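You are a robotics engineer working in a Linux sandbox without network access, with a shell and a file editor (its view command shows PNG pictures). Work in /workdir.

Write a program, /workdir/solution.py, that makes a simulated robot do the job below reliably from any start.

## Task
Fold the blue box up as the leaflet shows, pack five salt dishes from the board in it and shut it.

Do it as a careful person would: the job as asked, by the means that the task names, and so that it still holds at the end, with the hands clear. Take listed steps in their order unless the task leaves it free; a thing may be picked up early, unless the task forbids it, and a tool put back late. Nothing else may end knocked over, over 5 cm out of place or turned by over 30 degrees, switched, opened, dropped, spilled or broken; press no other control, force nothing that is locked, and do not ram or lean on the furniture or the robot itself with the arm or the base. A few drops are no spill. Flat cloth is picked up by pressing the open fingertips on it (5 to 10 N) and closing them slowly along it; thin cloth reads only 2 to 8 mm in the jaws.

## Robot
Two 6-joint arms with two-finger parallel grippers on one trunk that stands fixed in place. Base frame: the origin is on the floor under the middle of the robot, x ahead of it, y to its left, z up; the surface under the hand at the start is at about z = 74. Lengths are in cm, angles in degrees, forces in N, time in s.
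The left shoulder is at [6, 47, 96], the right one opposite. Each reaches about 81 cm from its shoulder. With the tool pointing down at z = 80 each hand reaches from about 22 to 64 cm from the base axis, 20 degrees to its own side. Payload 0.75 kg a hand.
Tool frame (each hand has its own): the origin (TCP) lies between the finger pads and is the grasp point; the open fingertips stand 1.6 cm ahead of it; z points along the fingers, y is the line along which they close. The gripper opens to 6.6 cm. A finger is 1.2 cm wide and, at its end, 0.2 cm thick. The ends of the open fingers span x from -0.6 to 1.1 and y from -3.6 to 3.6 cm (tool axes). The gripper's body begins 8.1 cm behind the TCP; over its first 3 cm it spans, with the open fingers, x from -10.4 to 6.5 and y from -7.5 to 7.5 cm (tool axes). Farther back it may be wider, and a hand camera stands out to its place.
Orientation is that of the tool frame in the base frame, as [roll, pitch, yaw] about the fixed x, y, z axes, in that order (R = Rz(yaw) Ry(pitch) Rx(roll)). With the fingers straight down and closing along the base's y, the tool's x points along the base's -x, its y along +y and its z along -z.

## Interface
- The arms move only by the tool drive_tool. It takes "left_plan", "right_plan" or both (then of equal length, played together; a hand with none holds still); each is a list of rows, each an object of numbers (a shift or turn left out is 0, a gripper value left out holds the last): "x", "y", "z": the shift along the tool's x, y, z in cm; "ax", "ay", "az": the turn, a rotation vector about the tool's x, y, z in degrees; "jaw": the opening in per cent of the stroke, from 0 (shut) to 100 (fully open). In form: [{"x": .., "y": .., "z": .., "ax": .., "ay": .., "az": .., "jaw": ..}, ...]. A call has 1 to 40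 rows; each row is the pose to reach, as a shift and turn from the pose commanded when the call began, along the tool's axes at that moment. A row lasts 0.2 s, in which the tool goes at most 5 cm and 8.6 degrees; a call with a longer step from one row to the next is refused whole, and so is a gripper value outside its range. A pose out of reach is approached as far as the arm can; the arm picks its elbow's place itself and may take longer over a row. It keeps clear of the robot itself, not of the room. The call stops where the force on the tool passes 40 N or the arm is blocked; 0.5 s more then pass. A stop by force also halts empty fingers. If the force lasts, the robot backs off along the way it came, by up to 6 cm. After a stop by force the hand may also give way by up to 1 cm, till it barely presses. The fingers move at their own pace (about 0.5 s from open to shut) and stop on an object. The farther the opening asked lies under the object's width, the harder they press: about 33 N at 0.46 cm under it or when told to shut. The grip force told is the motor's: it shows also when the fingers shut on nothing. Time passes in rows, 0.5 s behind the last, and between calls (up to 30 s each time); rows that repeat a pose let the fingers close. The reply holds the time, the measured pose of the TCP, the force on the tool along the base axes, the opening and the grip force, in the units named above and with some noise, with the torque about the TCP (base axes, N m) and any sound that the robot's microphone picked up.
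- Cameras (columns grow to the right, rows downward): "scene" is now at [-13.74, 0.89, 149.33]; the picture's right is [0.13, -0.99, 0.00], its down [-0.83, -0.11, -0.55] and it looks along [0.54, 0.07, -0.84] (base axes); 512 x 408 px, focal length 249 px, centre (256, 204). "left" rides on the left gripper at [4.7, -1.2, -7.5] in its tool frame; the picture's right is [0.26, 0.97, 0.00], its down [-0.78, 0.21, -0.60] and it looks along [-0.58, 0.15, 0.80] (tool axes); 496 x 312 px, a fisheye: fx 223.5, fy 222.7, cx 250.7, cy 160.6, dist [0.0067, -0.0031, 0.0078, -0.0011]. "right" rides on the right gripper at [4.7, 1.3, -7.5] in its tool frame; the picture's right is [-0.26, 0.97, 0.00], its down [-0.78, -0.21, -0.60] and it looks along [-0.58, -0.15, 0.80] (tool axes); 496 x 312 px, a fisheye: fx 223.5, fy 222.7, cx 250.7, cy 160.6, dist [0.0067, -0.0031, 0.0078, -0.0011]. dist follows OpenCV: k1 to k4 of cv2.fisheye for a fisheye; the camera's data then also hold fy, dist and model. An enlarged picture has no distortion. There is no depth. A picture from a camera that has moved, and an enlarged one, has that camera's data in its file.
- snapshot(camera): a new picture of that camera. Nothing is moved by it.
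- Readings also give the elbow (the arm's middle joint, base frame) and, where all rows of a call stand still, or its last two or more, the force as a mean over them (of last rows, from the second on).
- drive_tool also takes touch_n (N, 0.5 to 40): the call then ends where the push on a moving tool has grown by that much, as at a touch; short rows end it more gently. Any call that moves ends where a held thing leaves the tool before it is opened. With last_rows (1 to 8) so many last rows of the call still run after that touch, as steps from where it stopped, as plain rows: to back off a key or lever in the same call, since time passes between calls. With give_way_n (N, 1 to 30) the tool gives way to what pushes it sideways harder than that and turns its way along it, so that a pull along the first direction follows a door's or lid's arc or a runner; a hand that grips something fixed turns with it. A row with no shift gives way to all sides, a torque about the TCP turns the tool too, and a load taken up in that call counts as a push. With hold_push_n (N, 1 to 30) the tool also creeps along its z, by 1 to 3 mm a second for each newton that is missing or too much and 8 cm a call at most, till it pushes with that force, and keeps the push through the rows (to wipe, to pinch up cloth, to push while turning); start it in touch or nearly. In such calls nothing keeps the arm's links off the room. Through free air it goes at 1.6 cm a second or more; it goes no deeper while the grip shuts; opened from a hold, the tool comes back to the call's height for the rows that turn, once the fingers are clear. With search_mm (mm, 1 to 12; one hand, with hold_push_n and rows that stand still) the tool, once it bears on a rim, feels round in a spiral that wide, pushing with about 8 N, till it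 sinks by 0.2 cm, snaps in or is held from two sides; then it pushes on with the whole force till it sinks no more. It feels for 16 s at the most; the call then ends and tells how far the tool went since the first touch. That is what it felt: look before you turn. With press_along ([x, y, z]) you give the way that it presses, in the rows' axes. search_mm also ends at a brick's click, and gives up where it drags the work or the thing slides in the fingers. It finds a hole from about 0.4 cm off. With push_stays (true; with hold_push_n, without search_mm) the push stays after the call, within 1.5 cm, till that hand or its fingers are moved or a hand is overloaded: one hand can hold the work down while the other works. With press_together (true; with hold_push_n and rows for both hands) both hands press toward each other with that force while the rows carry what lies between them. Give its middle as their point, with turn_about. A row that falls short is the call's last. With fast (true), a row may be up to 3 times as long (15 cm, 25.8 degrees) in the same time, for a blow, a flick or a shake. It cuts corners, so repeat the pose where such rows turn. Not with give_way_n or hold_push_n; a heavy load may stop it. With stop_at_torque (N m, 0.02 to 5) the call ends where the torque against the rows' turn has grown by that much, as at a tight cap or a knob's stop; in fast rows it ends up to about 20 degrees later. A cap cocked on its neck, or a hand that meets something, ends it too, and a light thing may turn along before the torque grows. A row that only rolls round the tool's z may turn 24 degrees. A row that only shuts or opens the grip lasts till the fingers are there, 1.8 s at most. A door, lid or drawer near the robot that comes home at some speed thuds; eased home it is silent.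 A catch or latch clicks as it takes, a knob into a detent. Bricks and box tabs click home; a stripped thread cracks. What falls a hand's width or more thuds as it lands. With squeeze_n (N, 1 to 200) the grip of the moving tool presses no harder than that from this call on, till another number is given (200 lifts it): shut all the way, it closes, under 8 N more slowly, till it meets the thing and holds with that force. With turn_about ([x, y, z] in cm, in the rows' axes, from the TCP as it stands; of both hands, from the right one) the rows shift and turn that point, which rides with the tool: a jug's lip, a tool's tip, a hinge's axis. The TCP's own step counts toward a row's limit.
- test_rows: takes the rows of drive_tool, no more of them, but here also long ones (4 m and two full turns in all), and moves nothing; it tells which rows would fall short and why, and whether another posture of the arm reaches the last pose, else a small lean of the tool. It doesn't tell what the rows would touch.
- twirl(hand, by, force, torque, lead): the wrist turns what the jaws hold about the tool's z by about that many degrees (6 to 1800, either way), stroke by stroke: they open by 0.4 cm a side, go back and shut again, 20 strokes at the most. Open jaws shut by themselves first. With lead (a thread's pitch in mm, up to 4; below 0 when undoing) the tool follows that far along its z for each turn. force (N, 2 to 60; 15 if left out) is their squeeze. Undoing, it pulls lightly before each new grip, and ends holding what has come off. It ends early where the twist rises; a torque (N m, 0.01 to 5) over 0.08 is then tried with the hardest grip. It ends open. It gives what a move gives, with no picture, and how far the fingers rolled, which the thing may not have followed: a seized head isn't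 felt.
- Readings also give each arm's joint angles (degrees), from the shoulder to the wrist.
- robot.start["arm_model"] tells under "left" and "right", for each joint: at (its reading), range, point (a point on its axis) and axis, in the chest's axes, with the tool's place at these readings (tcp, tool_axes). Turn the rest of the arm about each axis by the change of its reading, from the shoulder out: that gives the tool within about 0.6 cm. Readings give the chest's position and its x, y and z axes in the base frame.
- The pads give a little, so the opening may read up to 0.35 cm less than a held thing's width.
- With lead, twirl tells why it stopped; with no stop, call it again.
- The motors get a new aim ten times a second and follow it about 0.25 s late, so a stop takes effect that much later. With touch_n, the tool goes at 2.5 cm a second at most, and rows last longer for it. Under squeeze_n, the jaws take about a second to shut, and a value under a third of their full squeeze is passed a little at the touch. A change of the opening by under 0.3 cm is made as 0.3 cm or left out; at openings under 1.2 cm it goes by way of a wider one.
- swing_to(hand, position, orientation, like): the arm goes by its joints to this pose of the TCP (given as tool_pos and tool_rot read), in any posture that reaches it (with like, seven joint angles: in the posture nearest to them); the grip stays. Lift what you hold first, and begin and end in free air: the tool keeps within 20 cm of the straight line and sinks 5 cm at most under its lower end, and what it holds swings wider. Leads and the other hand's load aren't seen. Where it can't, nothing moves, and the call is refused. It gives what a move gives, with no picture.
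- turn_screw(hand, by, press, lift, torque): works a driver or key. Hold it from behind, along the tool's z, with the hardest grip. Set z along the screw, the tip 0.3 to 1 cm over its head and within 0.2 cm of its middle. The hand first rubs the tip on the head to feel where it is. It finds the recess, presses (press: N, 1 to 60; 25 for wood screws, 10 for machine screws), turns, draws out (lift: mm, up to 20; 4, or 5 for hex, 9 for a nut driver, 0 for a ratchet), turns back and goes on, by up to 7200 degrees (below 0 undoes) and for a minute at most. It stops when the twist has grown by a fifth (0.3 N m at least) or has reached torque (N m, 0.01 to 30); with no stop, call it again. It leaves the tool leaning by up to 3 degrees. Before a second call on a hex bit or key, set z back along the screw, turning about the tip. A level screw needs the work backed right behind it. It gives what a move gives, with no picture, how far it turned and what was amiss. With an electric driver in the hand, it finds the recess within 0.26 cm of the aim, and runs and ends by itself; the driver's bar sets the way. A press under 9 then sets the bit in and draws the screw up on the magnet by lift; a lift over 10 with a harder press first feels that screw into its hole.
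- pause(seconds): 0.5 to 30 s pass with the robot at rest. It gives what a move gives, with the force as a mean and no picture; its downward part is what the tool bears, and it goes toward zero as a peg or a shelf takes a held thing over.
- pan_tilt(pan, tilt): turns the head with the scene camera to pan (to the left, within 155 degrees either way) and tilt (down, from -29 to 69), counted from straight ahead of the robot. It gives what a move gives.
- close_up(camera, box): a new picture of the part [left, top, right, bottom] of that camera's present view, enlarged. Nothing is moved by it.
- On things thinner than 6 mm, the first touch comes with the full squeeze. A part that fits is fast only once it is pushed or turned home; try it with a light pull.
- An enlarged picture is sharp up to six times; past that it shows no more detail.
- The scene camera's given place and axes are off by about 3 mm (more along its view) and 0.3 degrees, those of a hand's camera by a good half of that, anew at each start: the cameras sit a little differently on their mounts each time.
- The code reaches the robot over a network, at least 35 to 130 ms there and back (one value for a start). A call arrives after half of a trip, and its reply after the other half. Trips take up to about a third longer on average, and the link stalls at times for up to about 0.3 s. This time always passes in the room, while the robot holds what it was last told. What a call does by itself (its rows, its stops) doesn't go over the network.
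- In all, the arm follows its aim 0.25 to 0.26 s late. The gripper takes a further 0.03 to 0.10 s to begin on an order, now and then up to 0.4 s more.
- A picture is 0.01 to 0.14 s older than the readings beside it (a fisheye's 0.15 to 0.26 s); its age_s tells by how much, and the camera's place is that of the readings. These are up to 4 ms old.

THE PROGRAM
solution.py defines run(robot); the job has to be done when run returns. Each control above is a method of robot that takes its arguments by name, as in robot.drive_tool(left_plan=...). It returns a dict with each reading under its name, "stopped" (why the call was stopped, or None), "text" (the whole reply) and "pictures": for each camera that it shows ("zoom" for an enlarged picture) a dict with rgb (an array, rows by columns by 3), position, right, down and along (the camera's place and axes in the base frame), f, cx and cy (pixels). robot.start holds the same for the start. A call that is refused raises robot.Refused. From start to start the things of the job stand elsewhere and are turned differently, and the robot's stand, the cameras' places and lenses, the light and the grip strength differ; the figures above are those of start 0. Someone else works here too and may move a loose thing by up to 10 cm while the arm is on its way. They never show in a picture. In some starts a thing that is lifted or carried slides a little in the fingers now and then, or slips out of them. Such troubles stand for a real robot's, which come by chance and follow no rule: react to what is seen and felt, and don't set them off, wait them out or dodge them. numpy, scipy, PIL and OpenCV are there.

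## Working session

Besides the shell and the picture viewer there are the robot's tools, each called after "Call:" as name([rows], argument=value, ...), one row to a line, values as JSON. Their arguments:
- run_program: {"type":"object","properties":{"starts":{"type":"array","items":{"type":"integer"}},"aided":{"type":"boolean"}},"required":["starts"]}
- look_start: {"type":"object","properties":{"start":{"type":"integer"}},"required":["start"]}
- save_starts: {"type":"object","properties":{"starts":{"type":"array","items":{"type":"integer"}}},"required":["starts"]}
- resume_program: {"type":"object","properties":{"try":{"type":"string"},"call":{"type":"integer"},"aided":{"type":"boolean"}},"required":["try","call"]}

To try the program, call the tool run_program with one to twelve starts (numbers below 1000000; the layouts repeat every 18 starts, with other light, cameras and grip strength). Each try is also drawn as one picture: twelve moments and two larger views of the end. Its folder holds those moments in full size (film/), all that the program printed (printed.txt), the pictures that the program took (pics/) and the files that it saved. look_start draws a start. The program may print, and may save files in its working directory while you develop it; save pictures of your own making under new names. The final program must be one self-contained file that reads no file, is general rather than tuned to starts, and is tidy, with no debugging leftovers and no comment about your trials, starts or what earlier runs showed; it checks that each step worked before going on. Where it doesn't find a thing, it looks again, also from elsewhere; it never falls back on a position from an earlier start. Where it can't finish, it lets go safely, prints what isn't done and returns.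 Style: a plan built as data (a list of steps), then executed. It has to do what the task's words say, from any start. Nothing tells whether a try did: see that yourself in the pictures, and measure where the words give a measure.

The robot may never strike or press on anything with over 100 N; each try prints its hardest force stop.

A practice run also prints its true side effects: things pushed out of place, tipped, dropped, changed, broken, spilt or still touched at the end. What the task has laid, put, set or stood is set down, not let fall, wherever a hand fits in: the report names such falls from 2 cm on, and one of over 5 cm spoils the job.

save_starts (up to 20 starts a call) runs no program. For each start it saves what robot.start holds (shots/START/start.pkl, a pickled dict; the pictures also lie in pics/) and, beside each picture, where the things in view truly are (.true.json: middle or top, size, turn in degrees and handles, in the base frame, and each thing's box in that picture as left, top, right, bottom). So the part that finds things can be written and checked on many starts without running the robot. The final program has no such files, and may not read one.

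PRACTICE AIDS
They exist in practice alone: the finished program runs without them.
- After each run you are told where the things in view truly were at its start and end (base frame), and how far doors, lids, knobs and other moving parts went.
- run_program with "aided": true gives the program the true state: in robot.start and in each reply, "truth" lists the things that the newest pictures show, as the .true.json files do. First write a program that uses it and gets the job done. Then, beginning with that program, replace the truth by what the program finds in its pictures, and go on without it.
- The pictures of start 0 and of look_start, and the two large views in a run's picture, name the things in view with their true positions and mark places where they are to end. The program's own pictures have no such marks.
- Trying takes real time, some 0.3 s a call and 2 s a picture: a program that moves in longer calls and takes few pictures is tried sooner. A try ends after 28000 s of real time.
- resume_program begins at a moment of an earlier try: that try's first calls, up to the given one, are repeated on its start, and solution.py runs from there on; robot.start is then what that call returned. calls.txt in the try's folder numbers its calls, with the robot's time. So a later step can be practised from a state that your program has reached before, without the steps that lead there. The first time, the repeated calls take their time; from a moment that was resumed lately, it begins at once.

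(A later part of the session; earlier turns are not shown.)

```bash
cd /workdir && cat src/head.txt src/a_geometry.py src/b_arm.py src/c_box.py src/c_hand.py
```

```text
"""Fold the blue box as its leaflet shows, pack the five salt dishes in it and shut it.

The flat blank is found in the scene camera's picture and serves to calibrate the cameras and the joints.
A model of the box, with an angle for each crease, is then fitted to new pictures before and after every move.
PLAN, at the end of this file, lists the steps with the angles that each must leave; a step is repeated until they show.
"""
import re
from collections import namedtuple
from contextlib import suppress
from itertools import product

import cv2
import numpy as np
from scipy.ndimage import binary_fill_holes, map_coordinates
from scipy.optimize import least_squares
from scipy.spatial import ConvexHull, cKDTree
from scipy.spatial.distance import cdist
from scipy.spatial.transform import Rotation


class Trouble(Exception):
    """A step did not work and cannot be put right."""


# ---------------------------------------------------------------- geometry (cm, degrees)

X_AXIS, Y_AXIS, Z_AXIS = np.eye(3)


def vec(*values):
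    return np.array(values, float)


def unit(v):
    return v / np.maximum(np.linalg.norm(v, axis=-1, keepdims=True), 1e-12)


def sind(a):
    return np.sin(np.radians(a))


def cosd(a):
    return np.cos(np.radians(a))


def wrap(a):
    return (a + 180.0) % 360.0 - 180.0


def rot(rotvec):
    return cv2.Rodrigues(np.radians(np.asarray(rotvec, float)))[0]


def rotvec(R):
    return Rotation.from_matrix(R).as_rotvec(degrees=True)


def rot_y(a):
    c, s = cosd(a), sind(a)
    return np.array([[c, 0, s], [0, 1, 0], [-s, 0, c]])


def rot_z(a):
    c, s = cosd(a), sind(a)
    return np.array([[c, -s, 0], [s, c, 0], [0, 0, 1]])


def frame(R=np.eye(3), p=(0, 0, 0)):
    T = np.eye(4)
    T[:3, :3], T[:3, 3] = R, p
    return T


def shifted(T, by):
    return frame(T[:3, :3], T[:3, 3] + by)


def inverse(T):
    return frame(T[:3, :3].T, -T[:3, :3].T @ T[:3, 3])


def apply(T, points):
    return np.asarray(points, float) @ T[:3, :3].T + T[:3, 3]


def nudge(six):
    """A small shift and turn as a frame."""
    return frame(rot(six[3:]), six[:3])


def about(point, turn):
    """The frame that turns by a rotation vector about a point."""
    R = rot(turn)
    return frame(R, point - R @ point)


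def blend(A, B, t):
    R = A[:3, :3] @ rot(t * rotvec(A[:3, :3].T @ B[:3, :3]))
    return frame(R, (1 - t) * A[:3, 3] + t * B[:3, 3])


def apart(A, B):
    """Distance and angle between two frames."""
    c = (np.trace(A[:3, :3].T @ B[:3, :3]) - 1) / 2
    return np.linalg.norm(A[:3, 3] - B[:3, 3]), np.degrees(np.arccos(np.clip(c, -1, 1)))


# ---------------------------------------------------------------- the arms

SIDES = ("left", "right")
SIGN = {"left": 1, "right": -1}
UPPER_ARM, FOREARM, WRIST_TO_TCP = vec(6, 0, 30), 30.0, 19.97
JOINT_LOW, JOINT_HIGH = vec(-172, -100, 6, -172, -100, -172), vec(172, 68, 172, 172, 122, 172)
TIP = frame(p=(0.25, 0, 1.6))       # midway between the fingertips, in the tool frame
STROKE = 6.6
STICTION = vec(0.14, 1.2, 0.4, 0.12, 0.27, 0.15)        # by how much a moving joint trails its aim
STIFFNESS = vec(75, 460, 400, 135, 65, 18)              # of the joints, N cm per degree


def read_pose(reply, side):
    R = Rotation.from_euler("xyz", reply[side + "_tool_rot"], degrees=True).as_matrix()
    return frame(R, reply[side + "_tool_pos"])


def camera_frame(picture):
    axes = np.c_[picture["right"], picture["down"], picture["along"]]
    return frame(Rotation.from_matrix(axes).as_matrix(), picture["position"])


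class Arm:
    """One arm: its kinematics, what it was last told, and the errors of its readings."""

    def __init__(self, side, start):
        self.side, self.spin = side, -SIGN[side]
        self.shoulder = vec(*start["arm_model"][side]["point"][1]) + np.round(start["chest position"], 1)
        self.command = read_pose(start, side)
        self.camera = inverse(self.command) @ camera_frame(start["pictures"][side])
        self.offset = np.zeros(6)       # true joint angles less the readings
        self.mount = np.zeros(6)        # true place of the hand camera on its mount
        self.bias = np.zeros(6)         # further lead that the joints need, whichever way they move
        self.drag = np.zeros(6)         # and the part of it that changes with the way
        self.sense = np.zeros(6)        # the way each joint moved last
        self.read(start)
        self.goal = self.joints         # the readings it was last sent to
        self.push = np.zeros(3)         # the force it was last told to exert
        self.opening = self.gap         # the opening it was last told

    def read(self, reply):
        self.joints = np.delete(vec(*reply[self.side + "_joint angles"]), 2)
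        finer = self.solve(read_pose(reply, self.side), self.joints)
        if finer is not None and np.abs(finer - self.joints).max() < 1.0:
            self.joints = finer
        self.gap = reply[self.side + "_finger_gap"]
        self.force = vec(*reply[self.side + "_contact_force"])

    def links(self, q):
        """Elbow, wrist and tool frame at joint angles q."""
        R = rot_z(self.spin * q[0]) @ rot_y(q[1])
        elbow = self.shoulder + R @ UPPER_ARM
        R = R @ rot_y(q[2]) @ rot_z(self.spin * q[3])
        wrist = elbow + FOREARM * R[:, 2]
        R = R @ rot_y(q[4]) @ rot_z(self.spin * q[5])
        return elbow, wrist, frame(R, wrist + WRIST_TO_TCP * R[:, 2])

    def tool(self, q):
        return self.links(q)[2]

    def solve(self, T, near=None):
        """Joint angles for a tool frame, or None where it is out of reach."""
        w = T[:3, 3] - WRIST_TO_TCP * T[:3, 2] - self.shoulder
        a, b, d = np.linalg.norm(UPPER_ARM), FOREARM, np.linalg.norm(w)
        if not abs(a - b) < d < a + b:
            return None
        heading, crank = np.degrees(np.arctan2(w[1], w[0])), np.degrees(np.arctan2(UPPER_ARM[0], UPPER_ARM[2]))
        lift = np.degrees(np.arctan2(np.hypot(w[0], w[1]), w[2]) - np.arccos((a * a + d * d - b * b) / (2 * a * d))) - crank
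        bend = 180 - np.degrees(np.arccos((a * a + b * b - d * d) / (2 * a * b))) + crank
        M = (rot_z(heading) @ rot_y(lift + bend)).T @ T[:3, :3]
        roll, pitch, twist = np.degrees([np.arctan2(M[1, 2], M[0, 2]), np.arccos(np.clip(M[2, 2], -1, 1)),
                                         np.arctan2(M[2, 1], -M[2, 0])])
        if near is not None and abs(wrap(self.spin * roll - near[3])) > 90:
            roll, pitch, twist = roll + 180, -pitch, twist + 180
        return vec(self.spin * heading, lift, bend, wrap(self.spin * roll), pitch, wrap(self.spin * twist))

    def tip(self, q=None):
        """The true frame of the fingertips."""
        return self.tool((self.joints if q is None else q) + self.offset) @ TIP

    def joints_for(self, tip, near=None):
        """The readings at which the fingertips truly are in this frame."""
        q = self.solve(tip @ inverse(TIP), near)
        return None if q is None else q - self.offset

    def eye(self, q):
        """The true frame of the hand camera at the readings q."""
        return self.tool(q + self.offset) @ self.camera @ nudge(self.mount)

    def limbs(self, q):
        """Points along the forearm."""
        elbow, wrist, _ = self.links(q)
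        return np.linspace(wrist, elbow, 9)

    def ease(self, q):
        """How far the arm is from its limits and its singular postures; 0 at the limit, 1 or more when at ease."""
        span = np.linalg.norm(self.links(q)[1] - self.shoulder)
        return min((59 - span) / 2, (span - 18) / 4, (q[4] - 10) / 6, (q - JOINT_LOW).min() / 4,
                   (JOINT_HIGH - q).min() / 4)

    def resign(self):
        """Take the present posture as the one that was asked for."""
        self.command, self.sense = self.tool(self.joints), np.zeros(6)

    def give(self, q, force):
        """By how much the aims must lead for the fingertips to push with this force."""
        if not np.any(force):
            return np.zeros(6)
        slope = np.array([self.tip(q + d)[:3, 3] - self.tip(q - d)[:3, 3] for d in 0.5 * np.eye(6)])
        return np.degrees(slope @ force) / STIFFNESS

    def lead(self, q):
        """By how much the aims must lead against friction and sag; the shoulder's share grows with the reach."""
        reach = np.linalg.norm((self.links(q)[1] - self.shoulder)[:2]) - 45
        shoulder = (0.019 * self.sense[1] - 0.027) * reach - 0.35
        return self.sense * (STICTION + self.drag) + self.bias + vec(0, shoulder, 0, 0, 0, 0)

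    def aims(self, path, forces):
        """Motor aims along a path of readings."""
        aims, turned = [], self.joints
        for q, force in zip(path, forces):
            step = q - turned
            moves = (step * self.sense > 0) | (np.abs(step) > 0.08)
            self.sense = np.where(moves, np.sign(step), self.sense)
            turned = np.where(moves, q, turned)
            aims.append(q + self.lead(q) + self.give(q, force))
        self.goal = path[-1]
        return aims

    def learn(self, before, joints):
        """Take up what is left between goal and reading, in the given joints."""
        left = np.clip(self.goal - self.joints, -1.0, 1.0)
        telling = (np.abs(self.joints - before) > 0.1) | (left * self.sense > 0)
        left = left * telling * joints
        self.bias += 0.5 * left
        self.drag = np.clip(self.drag + 0.2 * left * self.sense, -0.5 * STICTION, 0.5 * STICTION)


def hand(heading, lean=0.0, bank=0.0):
    """Fingers down, the hand camera looking toward `heading`; the fingertips lead that way by `lean`
    and to its left by `bank`."""
    return rot_z(heading) @ rot_y(-lean) @ rot((bank, 0, 0)) @ np.diag([-1.0, 1, -1])


# ---------------------------------------------------------------- the box
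# Box axes: x from the front wall to the lid, y to the left, z up; the origin is on the table under the floor's middle.

CARD = 0.27
HALF_X, HALF_Y, WALL = 6.14, 13.15, 3.95
EAR_X, FRONT_EAR_END, BACK_EAR_END = 5.85, 10.78, 10.45
SIDE_TOP, TOP_END, INNER_END, TAB_END = 17.0, 10.7, 14.37, 14.67
LID_END, LID_Y, TUCK_END, WING_END = 21.25, 12.72, 24.35, 15.75
BEND_X = HALF_X + WALL


def mirrored(half):
    return half + [(x, -y) for x, y in reversed(half)]


def make_panels():
    """name: (parent, point on the crease, axis of the fold, outline on the flat blank)"""
    panels = {
        "floor": (None, (0, 0), (0, 1), mirrored([(-HALF_X, HALF_Y), (HALF_X, HALF_Y)])),
        "front": ("floor", (-HALF_X, 0), (0, 1), mirrored([(-BEND_X, HALF_Y), (-HALF_X, HALF_Y)])),
        "top": ("front", (-BEND_X, 0), (0, 1), mirrored([(-TOP_END, 12.8), (-BEND_X, 12.8)])),
        "inner": ("top", (-TOP_END, 0), (0, 1), mirrored([(-INNER_END, 5.45), (-TAB_END, 5.6), (-TAB_END, 8.8),
                                                          (-INNER_END, 8.95), (-INNER_END, 12.5), (-TOP_END, 12.8)])),
        "back": ("floor", (HALF_X, 0), (0, -1), mirrored([(HALF_X, HALF_Y), (BEND_X, HALF_Y)])),
        "lid": ("back", (BEND_X, 0), (0, -1), mirrored([(BEND_X, LID_Y), (LID_END, LID_Y)])),
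        "tuck": ("lid", (LID_END, 0), (0, -1), mirrored([(LID_END, 12.15), (TUCK_END, 11.0)])),
    }
    for side, s in SIGN.items():
        for name, parent, point, axis, outline in (
                ("side", "floor", (0, HALF_Y), (s, 0),
                 [(-EAR_X, HALF_Y), (-EAR_X, SIDE_TOP), (EAR_X, SIDE_TOP), (EAR_X, HALF_Y)]),
                ("front ear", side + " side", (-EAR_X, 15), (0, 1),
                 [(-EAR_X, 13.45), (-FRONT_EAR_END, 13.45), (-FRONT_EAR_END, 15.8), (-8.95, 16.8), (-EAR_X, 16.8)]),
                ("back ear", side + " side", (EAR_X, 15), (0, -1),
                 [(EAR_X, 16.8), (8.5, 16.8), (BACK_EAR_END, 15.8), (BACK_EAR_END, 13.45), (EAR_X, 13.45)]),
                ("wing", "lid", (15, LID_Y), (s, 0),
                 [(10.65, LID_Y), (10.75, 13.3), (11.2, 13.95), (12.2, 14.8), (13.95, WING_END), (19.45, WING_END),
                  (20.6, LID_Y)])):
            panels[side + " " + name] = (parent, (point[0], s * point[1]), axis, [(x, s * y) for x, y in outline][::s])
    return panels


PANELS = make_panels()
CREASES = list(PANELS)[1:]
GRID = 20


def panel_masks():
    masks = np.zeros((len(PANELS), 44 * GRID, 38 * GRID), np.uint8)
    for mask, (_, _, _, outline) in zip(masks, PANELS.values()):
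        corners = (np.array(outline) + (17, 19)) * GRID - 0.5
        cv2.fillPoly(mask, [np.round(corners[:, ::-1] * 16).astype(np.int32)], 1, shift=4)
    return masks.astype(bool)


PANEL_MASKS = panel_masks()


def on_panel(name, points):
    """Which of these points of the flat blank lie within a panel's outline."""
    mask = PANEL_MASKS[list(PANELS).index(name)]
    cell = np.floor(np.clip((points[:, :2] + (17, 19)) * GRID, 0, np.array(mask.shape) - 1)).astype(int)
    return mask[cell[:, 0], cell[:, 1]]


def panel_points(name):
    """Points along a panel's outline and across its face."""
    corners = np.c_[PANELS[name][3], np.full(len(PANELS[name][3]), CARD / 2)]
    rim = [np.linspace(a, b, int(np.linalg.norm(b - a) / 0.7) + 1, endpoint=False)
           for a, b in zip(corners, np.roll(corners, -1, 0))]
    grid = np.array(list(product(np.arange(-15, 25, 1.3), np.arange(-16.9, 17, 1.3), [CARD / 2])))
    return np.concatenate(rim + [grid[on_panel(name, grid)]])


PANEL_POINTS = {name: panel_points(name) for name in PANELS}


class Box:
    """Where the box lies and how far each crease is folded."""

    def __init__(self, pose, angles=None):
        self.pose = pose
        self.angles = dict(angles or dict.fromkeys(CREASES, 0.0))

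    def folded(self, angles):
        return Box(self.pose, {**self.angles, **angles})

    def frames(self):
        """For each panel, the frame that takes it from the flat blank to the room."""
        frames = {"floor": self.pose}
        for name in CREASES:
            parent, point, axis, _ = PANELS[name]
            frames[name] = frames[parent] @ about(vec(*point, CARD / 2), self.angles[name] * vec(*axis, 0))
        return frames

    def stack(self):
        return np.array(list(self.frames().values()))

    def at(self, *point):
        return apply(self.pose, point)

    def hand(self, heading, lean=0.0, bank=0.0):
        return self.pose[:3, :3] @ hand(heading, lean, bank)

    def tipped(self, name, angle):
        """The box turned about one of the floor's creases, with that panel left lying on the table."""
        _, point, axis, _ = PANELS[name]
        turn = about(vec(*point, CARD / 2), -angle * vec(*axis, 0))
        return Box(self.pose @ turn, {**self.angles, name: angle})

    def points(self, skip=()):
        """Points of all panels, and which of them belong to the panels in `skip`."""
        frames = self.frames()
        return (np.concatenate([apply(frames[name], p) for name, p in PANEL_POINTS.items()]),
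                np.concatenate([np.full(len(p), name in skip) for name, p in PANEL_POINTS.items()]))


# ---------------------------------------------------------------- the hand's shape, in the fingertips' frame

def finger_section(depth, count):
    """Points across the finger on the +y side, its inner face at y = 0."""
    return [(x, y, -depth) for x in np.linspace(-0.5 - 0.37 * depth, 0.5 + 0.21 * depth, count)
            for y in (0.096 * depth, 0.15 + 0.42 * depth)]


def block(x0, x1, y0, y1, z0, z1, spacing=1.4):
    """Points on the faces of a block."""
    low, high = vec(x0, y0, z0), vec(x1, y1, z1)
    axes = [np.linspace(a, b, int(np.ceil((b - a) / spacing)) + 1) for a, b in zip(low, high)]
    points = np.stack(np.meshgrid(*axes), -1).reshape(-1, 3)
    return points[((points == low) | (points == high)).any(1)]


def planes(points):
    return np.unique(ConvexHull(points).equations.round(6), axis=0)


def outside(solid, points):
    """How far the points are at least from a convex solid; negative inside it."""
    return (points @ solid[:, :3].T + solid[:, 3]).max(1)


FINGER = np.concatenate([finger_section(depth, 7) for depth in np.arange(0, 7, 0.12)])
FINGER_COARSE = np.concatenate([finger_section(depth, 3) for depth in np.linspace(0, 8.8, 9)])
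BODY_PARTS = [block(-4, 2.6, -7.5, 7.5, -11.4, -8.8), block(2.6, 6.2, -2.8, 2.8, -11, -8.6),
              block(-11.6, -2.5, -2.2, 2.2, -15.3, -11), block(-2.8, 2.8, -3.2, 3.2, -22, -11.4, 2.0)]
BODY = np.concatenate(BODY_PARTS)
FINGER_SOLID, BODY_SOLIDS = planes(FINGER_COARSE), [planes(part) for part in BODY_PARTS]
LINK_RADIUS = 3.2


def finger(which, gap, points=FINGER):
    return (points + vec(0, gap / 2, 0)) * vec(1, which, 1)


def hand_points(gap):
    return np.r_[finger(1, gap, FINGER_COARSE), finger(-1, gap, FINGER_COARSE), BODY]


def hand_distance(pose, gap, points):
    """How far each point is from the fingers and from the rest of a hand."""
    local = apply(inverse(pose), points)
    body = np.min([outside(solid, local) for solid in BODY_SOLIDS], 0)
    local[:, 1] = np.abs(local[:, 1]) - gap / 2
    return outside(FINGER_SOLID, local), body


def touching(box, name, spot, R, which, gap, face=-1):
    """The frame of the fingertips at which one finger, its tip over a spot of a panel, just touches the panel's
    outer (-1) or inner (1) face. R is the hand's orientation in the room."""
    panel = box.frames()[name]
    local = inverse(panel) @ frame(R)
    local[:3, 3] = vec(*spot, 0) - local[:3, 1] * which * gap / 2
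    points = apply(local, finger(which, gap))
    nearest = (face * points[on_panel(name, points), 2]).min()
    local[2, 3] += (1 + face) * CARD / 2 - face * nearest
    return panel @ local
```

```bash
cd /workdir && cat src/d_with_track.py src/e_rig.py src/e_watch.py
```

```text
# ---------------------------------------------------------------- following the box

def rim_samples(spacing=0.55):
    """Points along the panels' edges, each crease once: panel, point, direction, and whether it is on the crease."""
    rows = []
    for k, (name, (parent, point, axis, outline)) in enumerate(PANELS.items()):
        corners = np.array(outline, float)
        for a, b in zip(corners, np.roll(corners, -1, 0)):
            count = int(np.linalg.norm(b - a) / spacing)
            for p in (a + (b - a) * (i + 0.5) / count for i in range(count)):
                beside = p + 0.1 * np.array([(1, 0), (-1, 0), (0, 1), (0, -1)])
                joined = [other for other in PANELS if other != name and on_panel(other, beside).any()]
                if not joined or parent in joined:
                    rows.append([k, *p, CARD / 2, *unit(b - a), 0, bool(joined)])
    rows = np.array(rows)
    return rows[:, 0].astype(int), rows[:, 1:4], rows[:, 4:7], rows[:, 7] > 0


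def face_corners():
    """The panels' outlines in short pieces, since a fisheye bends them: panel and point."""
    rows = []
    for k, (_, _, _, outline) in enumerate(PANELS.values()):
        corners = np.array(outline, float)
        for a, b in zip(corners, np.roll(corners, -1, 0)):
            rows += [[k, *p, 0] for p in np.linspace(a, b, int(np.linalg.norm(b - a) / 2.5) + 1, endpoint=False)]
    return np.array(rows)[:, 0].astype(int), np.array(rows)[:, 1:]


RIM_PANEL, RIM_POINT, RIM_ALONG, RIM_CREASE = rim_samples()
FACE_PANEL, FACE_POINT = face_corners()
FACE_STARTS = np.flatnonzero(np.diff(FACE_PANEL)) + 1


class Evidence:
    """What a view tells for and against a shape of the box. Grey, the colour of the robot, tells nothing."""

    def __init__(self, view, middle, leaflet):
        self.view, self.eye, self.weight = view, view.pose[:3, 3], 1.0 if view.dist is None else 0.4
        scale = min(view.focal[0] / np.linalg.norm(middle - self.eye), 16.0)
        hue, light = [cv2.GaussianBlur(layer, (0, 0), 0.7) for layer in (view.hue, view.colour.max(2))]
        card = cv2.morphologyEx(np.clip((hue - 0.11) / 0.1, 0, 1), cv2.MORPH_CLOSE, disc(3))
        printed = cv2.fillPoly(np.zeros(hue.shape, np.float32), [np.int32(view.project(leaflet))], 1)
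        plain = np.maximum(np.clip((-0.07 - hue) / 0.05, 0, 1) * np.clip((light - 65) / 30, 0, 1), printed * (light > 170))
        self.area = np.float32(card * (1 - printed) - plain * (1 - card)) / scale ** 2
        self.within = cv2.erode(card, disc(2)) * (1 - printed)
        smooth = cv2.GaussianBlur(np.log(view.colour + 20), (0, 0), 0.6)
        down, right = [slope * self.within[..., None] for slope in np.gradient(smooth, axis=(0, 1))]
        self.grain = cv2.GaussianBlur(np.dstack([(a * b).mean(2) for a, b in ((down, down), (right, right), (down, right))]),
                                      (0, 0), 1.2)

    def covered(self, frames, eyes):
        """The card that the panels cover less the table that they cover, in square cm."""
        corners = place(frames, FACE_PANEL, FACE_POINT + np.outer(eyes[FACE_PANEL, 2] > 0, CARD * Z_AXIS))
        mask = np.zeros(self.area.shape, np.uint8)
        for outline in np.split(np.int32(16 * np.clip(self.view.project(corners), -3e3, 3e3) - 8), FACE_STARTS):
            cv2.fillPoly(mask, [outline], 1, shift=4)
        return cv2.mean(self.area, mask)[0] * cv2.countNonZero(mask)

    def edges(self, frames, eyes):
        """How well the panels' unhidden edges agree with the lines within the card."""
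        points = place(frames, RIM_PANEL, RIM_POINT)
        pixels = self.view.project(points)
        keep = np.flatnonzero(self.view.holds(pixels))
        keep = keep[self.within[pixels[keep, 1].astype(int), pixels[keep, 0].astype(int)] > 0.5]
        sights = (points[keep] - self.eye) @ frames[:, :3, :3]
        share = (CARD / 2 - eyes[:, 2:]) / np.where(sights[..., 2] == 0, 1e-9, sights[..., 2])
        cell = np.clip((eyes[:, None, :2] + share[..., None] * sights[..., :2] + (17, 19)) * GRID, 0,
                       np.array(PANEL_MASKS.shape[1:]) - 1).astype(int)
        before = (share > 0) & ((1 - share) * np.linalg.norm(sights[0], axis=1) > 0.4)
        keep = keep[~(before & PANEL_MASKS[np.arange(len(frames))[:, None], cell[..., 0], cell[..., 1]]).any(0)]
        if not len(keep):
            return 0.0
        ahead = place(frames, RIM_PANEL[keep], RIM_POINT[keep] + 0.1 * RIM_ALONG[keep])
        u, v = unit(self.view.project(ahead) - pixels[keep]).T
        grain = cv2.remap(self.grain, np.float32(pixels[keep] - 0.5)[None], None, cv2.INTER_LINEAR)[0]
        across = np.sqrt(np.maximum(grain[:, 0] * u * u + grain[:, 1] * v * v - 2 * grain[:, 2] * u * v, 0))
        return (across / (across + 0.08) - np.where(RIM_CREASE[keep], 0.15, 0.3)).sum()

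    def score(self, frames, edges=0.5):
        eyes = np.einsum("kji,kj->ki", frames[:, :3, :3], self.eye - frames[:, :3, 3])
        return self.weight * (self.covered(frames, eyes) + edges * self.edges(frames, eyes))

    def misfit(self, box):
        """The area in which the picture and the box's outline disagree."""
        return np.maximum(self.area, 0).sum() - self.score(box.stack(), 0) / self.weight


CREASE_RANGES = {"side": (-5, 115), "ear": (-70, 115), "front": (-5, 100), "top": (-10, 110), "inner": (-10, 115),
                 "back": (-5, 100), "lid": (-10, 105), "wing": (-20, 115), "tuck": (-25, 115)}
CHAINS = (("front", "top"), ("top", "inner"), ("back", "lid"), ("lid", "tuck"))


def follow_box(box, evidence, expect, far=False):
    """The place and shape of the box that fit the evidence best. Creases keep their angles, or take the expected
    ones, unless the pictures speak against it. A state is the shift in x and y, the turn, and the angles."""
    old, new = [vec(0, 0, 0, *[each.angles[name] for name in CREASES]) for each in (box, box.folded(expect))]
    loose = np.array([bool(expect)] * 3 + [name in expect for name in CREASES])
    low, high = np.array([(-15, 15), (-15, 15), (-60, 60)] + [CREASE_RANGES[name.split()[-1]] for name in CREASES]).T
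    ways = np.diag([1, 1, 4] + [10] * len(CREASES))
    placing, folding, worked = ways[:3], ways[3:], ways[3:][loose[3:]]
    pairs = [folding[CREASES.index(a)] - share * folding[CREASES.index(b)] for a, b in CHAINS for share in (1, 2)]

    def shape(x):
        return Box(box.pose @ frame(rot_z(x[2]), (*x[:2], 0)), zip(CREASES, x[3:]))

    def rated(x):
        frames, change = shape(x).stack(), (x - new) / ways.diagonal()
        doubt = np.where(loose, 0.25 * np.log1p((change / 1.2) ** 2), 0.8 * np.log1p((change / 0.3) ** 2))
        return sum(each.score(frames) for each in evidence) - doubt.sum(), tuple(x)

    def attempt(best, moves):
        return max([best] + [rated(x) for x in best[1] + moves if np.all((x >= low) & (x <= high))])

    def scan(best, ways, reach, step):
        for way in ways:
            best = attempt(best, np.outer(np.arange(-reach, reach + step / 2, step), way))
        return best

    def climb(best, ways, sizes):
        for size in sizes:
            was = -np.inf
            while best[0] > was + 0.05:
                was = best[0]
                for way in ways:
                    best = attempt(best, np.outer((-size, size), way))
        return best

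    best = max(rated(new), rated(old))
    if far:
        best = attempt(best, np.array(list(product(*[np.arange(-12, 13, 3)] * 2, (-6, -3, 0, 3, 6)))) @ placing)
    starts = {best, climb(best, placing, (2.4, 0.8, 0.3))}
    best = max(climb(scan(start, worked, 15, 0.35), [*folding, *placing], (0.3,)) for start in starts)
    if expect or far:
        best = scan(climb(best, [*worked, *placing], (0.15,)), [*folding, *pairs], 10 if far else 3.6, 0.4)
    best = climb(climb(best, [*ways, *pairs], (0.15,)), [*placing, *worked], (0.06,))
    return shape(vec(*best[1]))
# ---------------------------------------------------------------- moving

FREE, LOADED, PRESSING = np.ones(6), vec(0, 1, 1, 0, 0, 0), np.zeros(6)     # the joints that correct their aims
ROW_KEYS = ("x", "y", "z", "ax", "ay", "az")
OTHER = {"left": "right", "right": "left"}

# A place on a hand's way: the fingertips' frame, the opening, the push, and the box's shape at that moment.
Way = namedtuple("Way", "pose gap force box", defaults=(np.zeros(3), None))


class Blocked(Trouble):
    """A move was stopped on its way."""


def plan_rows(arm, aims, gaps):
    """The rows for these aims, long steps split, and for each row the aim that it leads to."""
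    rows, index, last = [], [], arm.command
    for k, (q, gap) in enumerate(zip(aims, gaps)):
        pose = arm.tool(q)
        distance, angle = apart(last, pose)
        count = int(max(distance / 4.7, angle / 8.2)) + 1
        for part in range(1, count + 1):
            step = inverse(arm.command) @ blend(last, pose, part / count)
            rows.append(dict(zip(ROW_KEYS, map(float, np.r_[step[:3, 3], rotvec(step[:3, :3])])),
                             jaw=float(np.clip(100 * gap / STROKE, 0, 100))))
            index.append(k)
        last = pose
    return rows, index


class Rig:
    """Both arms, moved one at a time along tracks of (readings, opening, push)."""

    def __init__(self, robot):
        self.robot = robot
        self.arms = {side: Arm(side, robot.start) for side in SIDES}
        self.heard, self.slipped = "", False

    def take(self, reply):
        for arm in self.arms.values():
            arm.read(reply)
        self.heard += "".join(re.findall(r"heard:(.*)", reply["text"]))

    def wait(self, seconds):
        self.take(self.robot.pause(seconds=seconds))

    def drive(self, side, track, mode):
        """One call. Returns the number of the track's points that were reached."""
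        arm = self.arms[side]
        path, gaps, forces = zip(*track)
        aims, before = arm.aims(path, forces), arm.joints
        rows, index = plan_rows(arm, aims, gaps)
        reply = self.robot.drive_tool(**{side + "_plan": rows})
        self.take(reply)
        short = re.search(r"out of reach.*?row (\d+)", reply["text"])
        if not reply["stopped"] and not short:
            arm.command, arm.opening, arm.push = arm.tool(aims[-1]), gaps[-1], forces[-1]
            arm.strain = aims[-1] - arm.joints - arm.lead(arm.goal)
            arm.learn(before, mode)
            return len(track)
        self.slipped = "left the tool" in (reply["stopped"] or "")
        row = short or re.search(r"row (\d+)", reply["stopped"])
        last = index[min(int(row.group(1)), len(index)) - 1] if row else len(track) - 1
        arm.goal, arm.opening, arm.push = arm.joints, gaps[last], np.zeros(3)
        arm.command = arm.tool(arm.joints + arm.lead(arm.joints))
        if reply["stopped"]:
            for each in self.arms.values():
                each.resign()
        if short:
            raise Blocked(f"the {side} hand cannot reach its way")
        return int(np.argmin([apart(arm.tip(q), arm.tip())[0] for q in path[:last + 1]]))

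    def play(self, side, track, mode, stops=2):
        """Follow a track; after a stop by force the other hand takes up its work again and the rest goes slower."""
        while track:
            done = self.drive(side, track[:34], mode)
            stopped, track = done < len(track[:34]), track[done:]
            if stopped:
                other = self.arms[OTHER[side]]
                self.drive(OTHER[side], [(other.goal, other.opening, share * other.push) for share in (0.3, 0.7, 1)],
                           PRESSING)
                stops -= 0.3 if self.slipped else 1
                if stops < 0:
                    raise Blocked(f"the {side} hand meets too much force")
            if stopped and not self.slipped:
                starts = [self.arms[side].goal] + [point[0] for point in track]
                track = [(q, *point[1:]) for start, point in zip(starts, track)
                         for q in ((start + point[0]) / 2, point[0])]

    def track(self, side, ways, speed):
        arm = self.arms[side]
        last, q, track = Way(arm.tip(arm.goal), arm.opening, arm.push), arm.goal, []
        for way in ways:
            distance, angle = apart(last.pose, way.pose)
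            seconds = max(distance / speed, angle / 25, abs(way.gap - last.gap) / 8,
                          np.linalg.norm(way.force - last.force) / 20)
            for t in np.linspace(0, 1, max(1, int(np.ceil(seconds / 0.2))) + 1)[1:]:
                q = arm.joints_for(blend(last.pose, way.pose, t))
                if q is None:
                    raise Blocked(f"the {side} hand cannot reach its way")
                track.append((q, last.gap + t * (way.gap - last.gap), last.force + t * (way.force - last.force)))
            last = way
        return track

    def go(self, side, ways, speed=10.0, mode=FREE, settle=0, dwell=0):
        """Move straight from way to way; returns by how much the fingertips miss the last one."""
        arm, track = self.arms[side], self.track(side, ways, speed)
        self.play(side, track + track[-1:] * dwell, mode)
        for _ in range(settle):
            if apart(arm.tip(), ways[-1].pose)[0] > 0.1:
                self.play(side, track[-1:], mode)
        return arm.tip()[:3, 3] - ways[-1].pose[:3, 3]


# ---------------------------------------------------------------- keeping clear

PLATE_EDGE, PLATE_TOP = 17.5, 83.3      # the plate that the arms stand on
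AMPLE = 1.5                             # clearance that counts as enough


def arm_cloud(arm, ways):
    """What an arm takes up along its ways: points of the hand and of the forearm's axis."""
    return (np.concatenate([apply(way.pose, hand_points(way.gap)) for way in ways]),
            np.concatenate([arm.limbs(arm.joints_for(way.pose)) for way in ways]))


def clearance(arm, ways, table, things, other=None, touched=(), needed=-np.inf):
    """The least room that an arm has along its ways, in cm, its ease counted in; ends early once below `needed`.
    `things` are points to keep off, `other` is the other arm's cloud; the fingers may meet the `touched` panels."""
    least = AMPLE
    postures = [arm.joints_for(way.pose) for way in ways]
    if any(q is None for q in postures):
        return -np.inf
    least = min(least, AMPLE * min(arm.ease(q) for q in postures))
    for way, q in zip(ways, postures):
        if least < needed:
            break
        limbs, points = arm.limbs(q), apply(way.pose, hand_points(way.gap))
        middle = apply(way.pose, (0, 0, -10))
        rooms = [np.maximum(points[:, 0] - PLATE_EDGE, points[:, 2] - PLATE_TOP).min() - 0.7,
                 points[-len(BODY):, 2].min() - table]
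        cloud = things if other is None else np.r_[things, other[0]]
        near = cloud[np.linalg.norm(cloud - middle, axis=1) < 16]
        if len(near):
            rooms.append(np.min(hand_distance(way.pose, way.gap, near)))
        if other is not None:
            rooms.append(np.min(hand_distance(way.pose, way.gap, other[1])) - LINK_RADIUS)
            rooms.append(cdist(limbs, other[1]).min() - 2 * LINK_RADIUS)
        rooms.append(cdist(limbs, cloud[::3]).min() - LINK_RADIUS)
        if way.box is not None:
            card, meant = way.box.points(touched)
            fingers, body = hand_distance(way.pose, way.gap, card)
            rooms += [body.min(), fingers[~meant].min() + (0.0 if not touched else 0.2 if "floor" == touched[0] else 1.0)]
        least = min(least, *rooms)
    return least


# ---------------------------------------------------------------- looking

class Watcher(Rig):
    """The arms with what the cameras tell of the table."""

    def __init__(self, robot):
        super().__init__(robot)
        self.table, self.box, self.board, self.leaflet = 74.0, None, None, None
        self.loose, self.packed = [], []        # dishes on the table or the board, and dishes in the box's axes
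        self.clutter, self.pushed = np.zeros((0, 3)), np.zeros(3)       # what lies about; how far the board was moved
        self.things = np.zeros((1, 3))          # points of all that the hands and the box must keep off
        self.scene_error = np.zeros(6)
        self.scene = self.scene_view(robot.start["pictures"]["scene"])

    def note(self, *what):
        pass

    def check(self, side):
        pass

    def scene_view(self, picture):
        return View(picture, camera_frame(picture) @ nudge(self.scene_error))

    def overview(self):
        self.scene = self.scene_view(self.robot.snapshot(camera="scene")["pictures"]["scene"])
        return self.scene

    def zoom(self, points, margin=3.0):
        """An enlarged picture from the scene camera that holds these points."""
        pixels, size = self.scene.project(points), vec(*self.scene.rgb.shape[1::-1])
        border = margin * self.scene.focal[0] / np.linalg.norm(np.mean(points, 0) - self.scene.pose[:3, 3])
        half = size / 2 * np.clip(((np.ptp(pixels, axis=0) + 2 * border) / size).max(), 1 / 6, 1)
        middle = np.clip((pixels.min(0) + pixels.max(0)) / 2, half, size - half)
        part = [int(v) for v in np.r_[middle - half, middle + half]]
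        return self.scene_view(self.robot.close_up(camera="scene", box=part)["pictures"]["zoom"])

    def hand_view(self, side):
        self.wait(0.5)
        arm = self.arms[side]
        return View(self.robot.snapshot(camera=side)["pictures"][side], arm.eye(arm.joints))

    def take_stock(self, without=None, board=True):
        dishes = [dish for dish in self.loose if dish is not without] + [self.box.at(*dish) for dish in self.packed]
        movable = [apply(self.board, BOARD_POINTS)] + [dish + DISH_POINTS for dish in dishes]
        self.things = np.concatenate([self.clutter, apply(self.leaflet, LEAFLET_POINTS)] + movable * board)

    def dishes_in(self, view):
        """The dishes that a view shows, each on the level of what it stands on."""
        eye, dishes = view.pose[:3, 3], find_dishes(view, self.board[2, 3])
        for k, dish in enumerate(dishes):
            if np.any(np.abs(apply(inverse(self.board), dish)[:2]) > BOARD_SIZE[:2] / 2):
                sight = dish + 0.72 * DISH_HEIGHT * Z_AXIS - eye
                dishes[k] = dish + sight * (self.table + CARD - dish[2]) / sight[2]
        return dishes

    def count_dishes(self):
        """See which dishes are in the box and where the others stand."""
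        around = np.r_[apply(self.board, BOARD_POINTS), self.box.at(0, HALF_Y, 0)[None], self.box.at(0, -HALF_Y, 0)[None]]
        for margin in (9, 20):
            dishes = self.dishes_in(self.zoom(around, margin))
            if len(dishes) == DISH_COUNT:
                break
        local = [apply(inverse(self.box.pose), dish) for dish in dishes]
        inside = [abs(x) < HALF_X and abs(y) < HALF_Y for x, y, _ in local]
        self.packed = [dish for dish, packed in zip(local, inside) if packed]
        self.loose = [dish for dish, packed in zip(dishes, inside) if not packed]
        self.take_stock()

    def track_box(self, views, expect, far):
        """Fit the box to some views; tells by how much the first of them disagrees with it."""
        evidence = [Evidence(view, self.box.pose[:3, 3], apply(self.leaflet, LEAFLET_OUTLINE)) for view in views]
        self.box = follow_box(self.box, evidence, expect, far)
        return evidence[0].misfit(self.box)

    def look(self, expect=None):
        """See where the box lies and how it is folded; `expect` are the angles that the last step should have left."""
        far, expect = False, expect or {}
        for allowed in (14, 14, 25, 40, 40):
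            before, card = self.box.pose, np.r_[self.box.points()[0], self.box.folded(expect).points()[0]]
            near = [side for side, arm in self.arms.items() if expect and cdist(card, [arm.tip()[:3, 3]]).min() < 14]
            views = [self.zoom(card, 14 if far else 3)] + [self.hand_view(side) for side in near]
            agrees = self.track_box(views, expect, far) < allowed
            if agrees and not far and apart(before, self.box.pose)[0] < 2.5:
                return
            far = not agrees and not far
        raise Trouble("the box is not seen as it should be")
```

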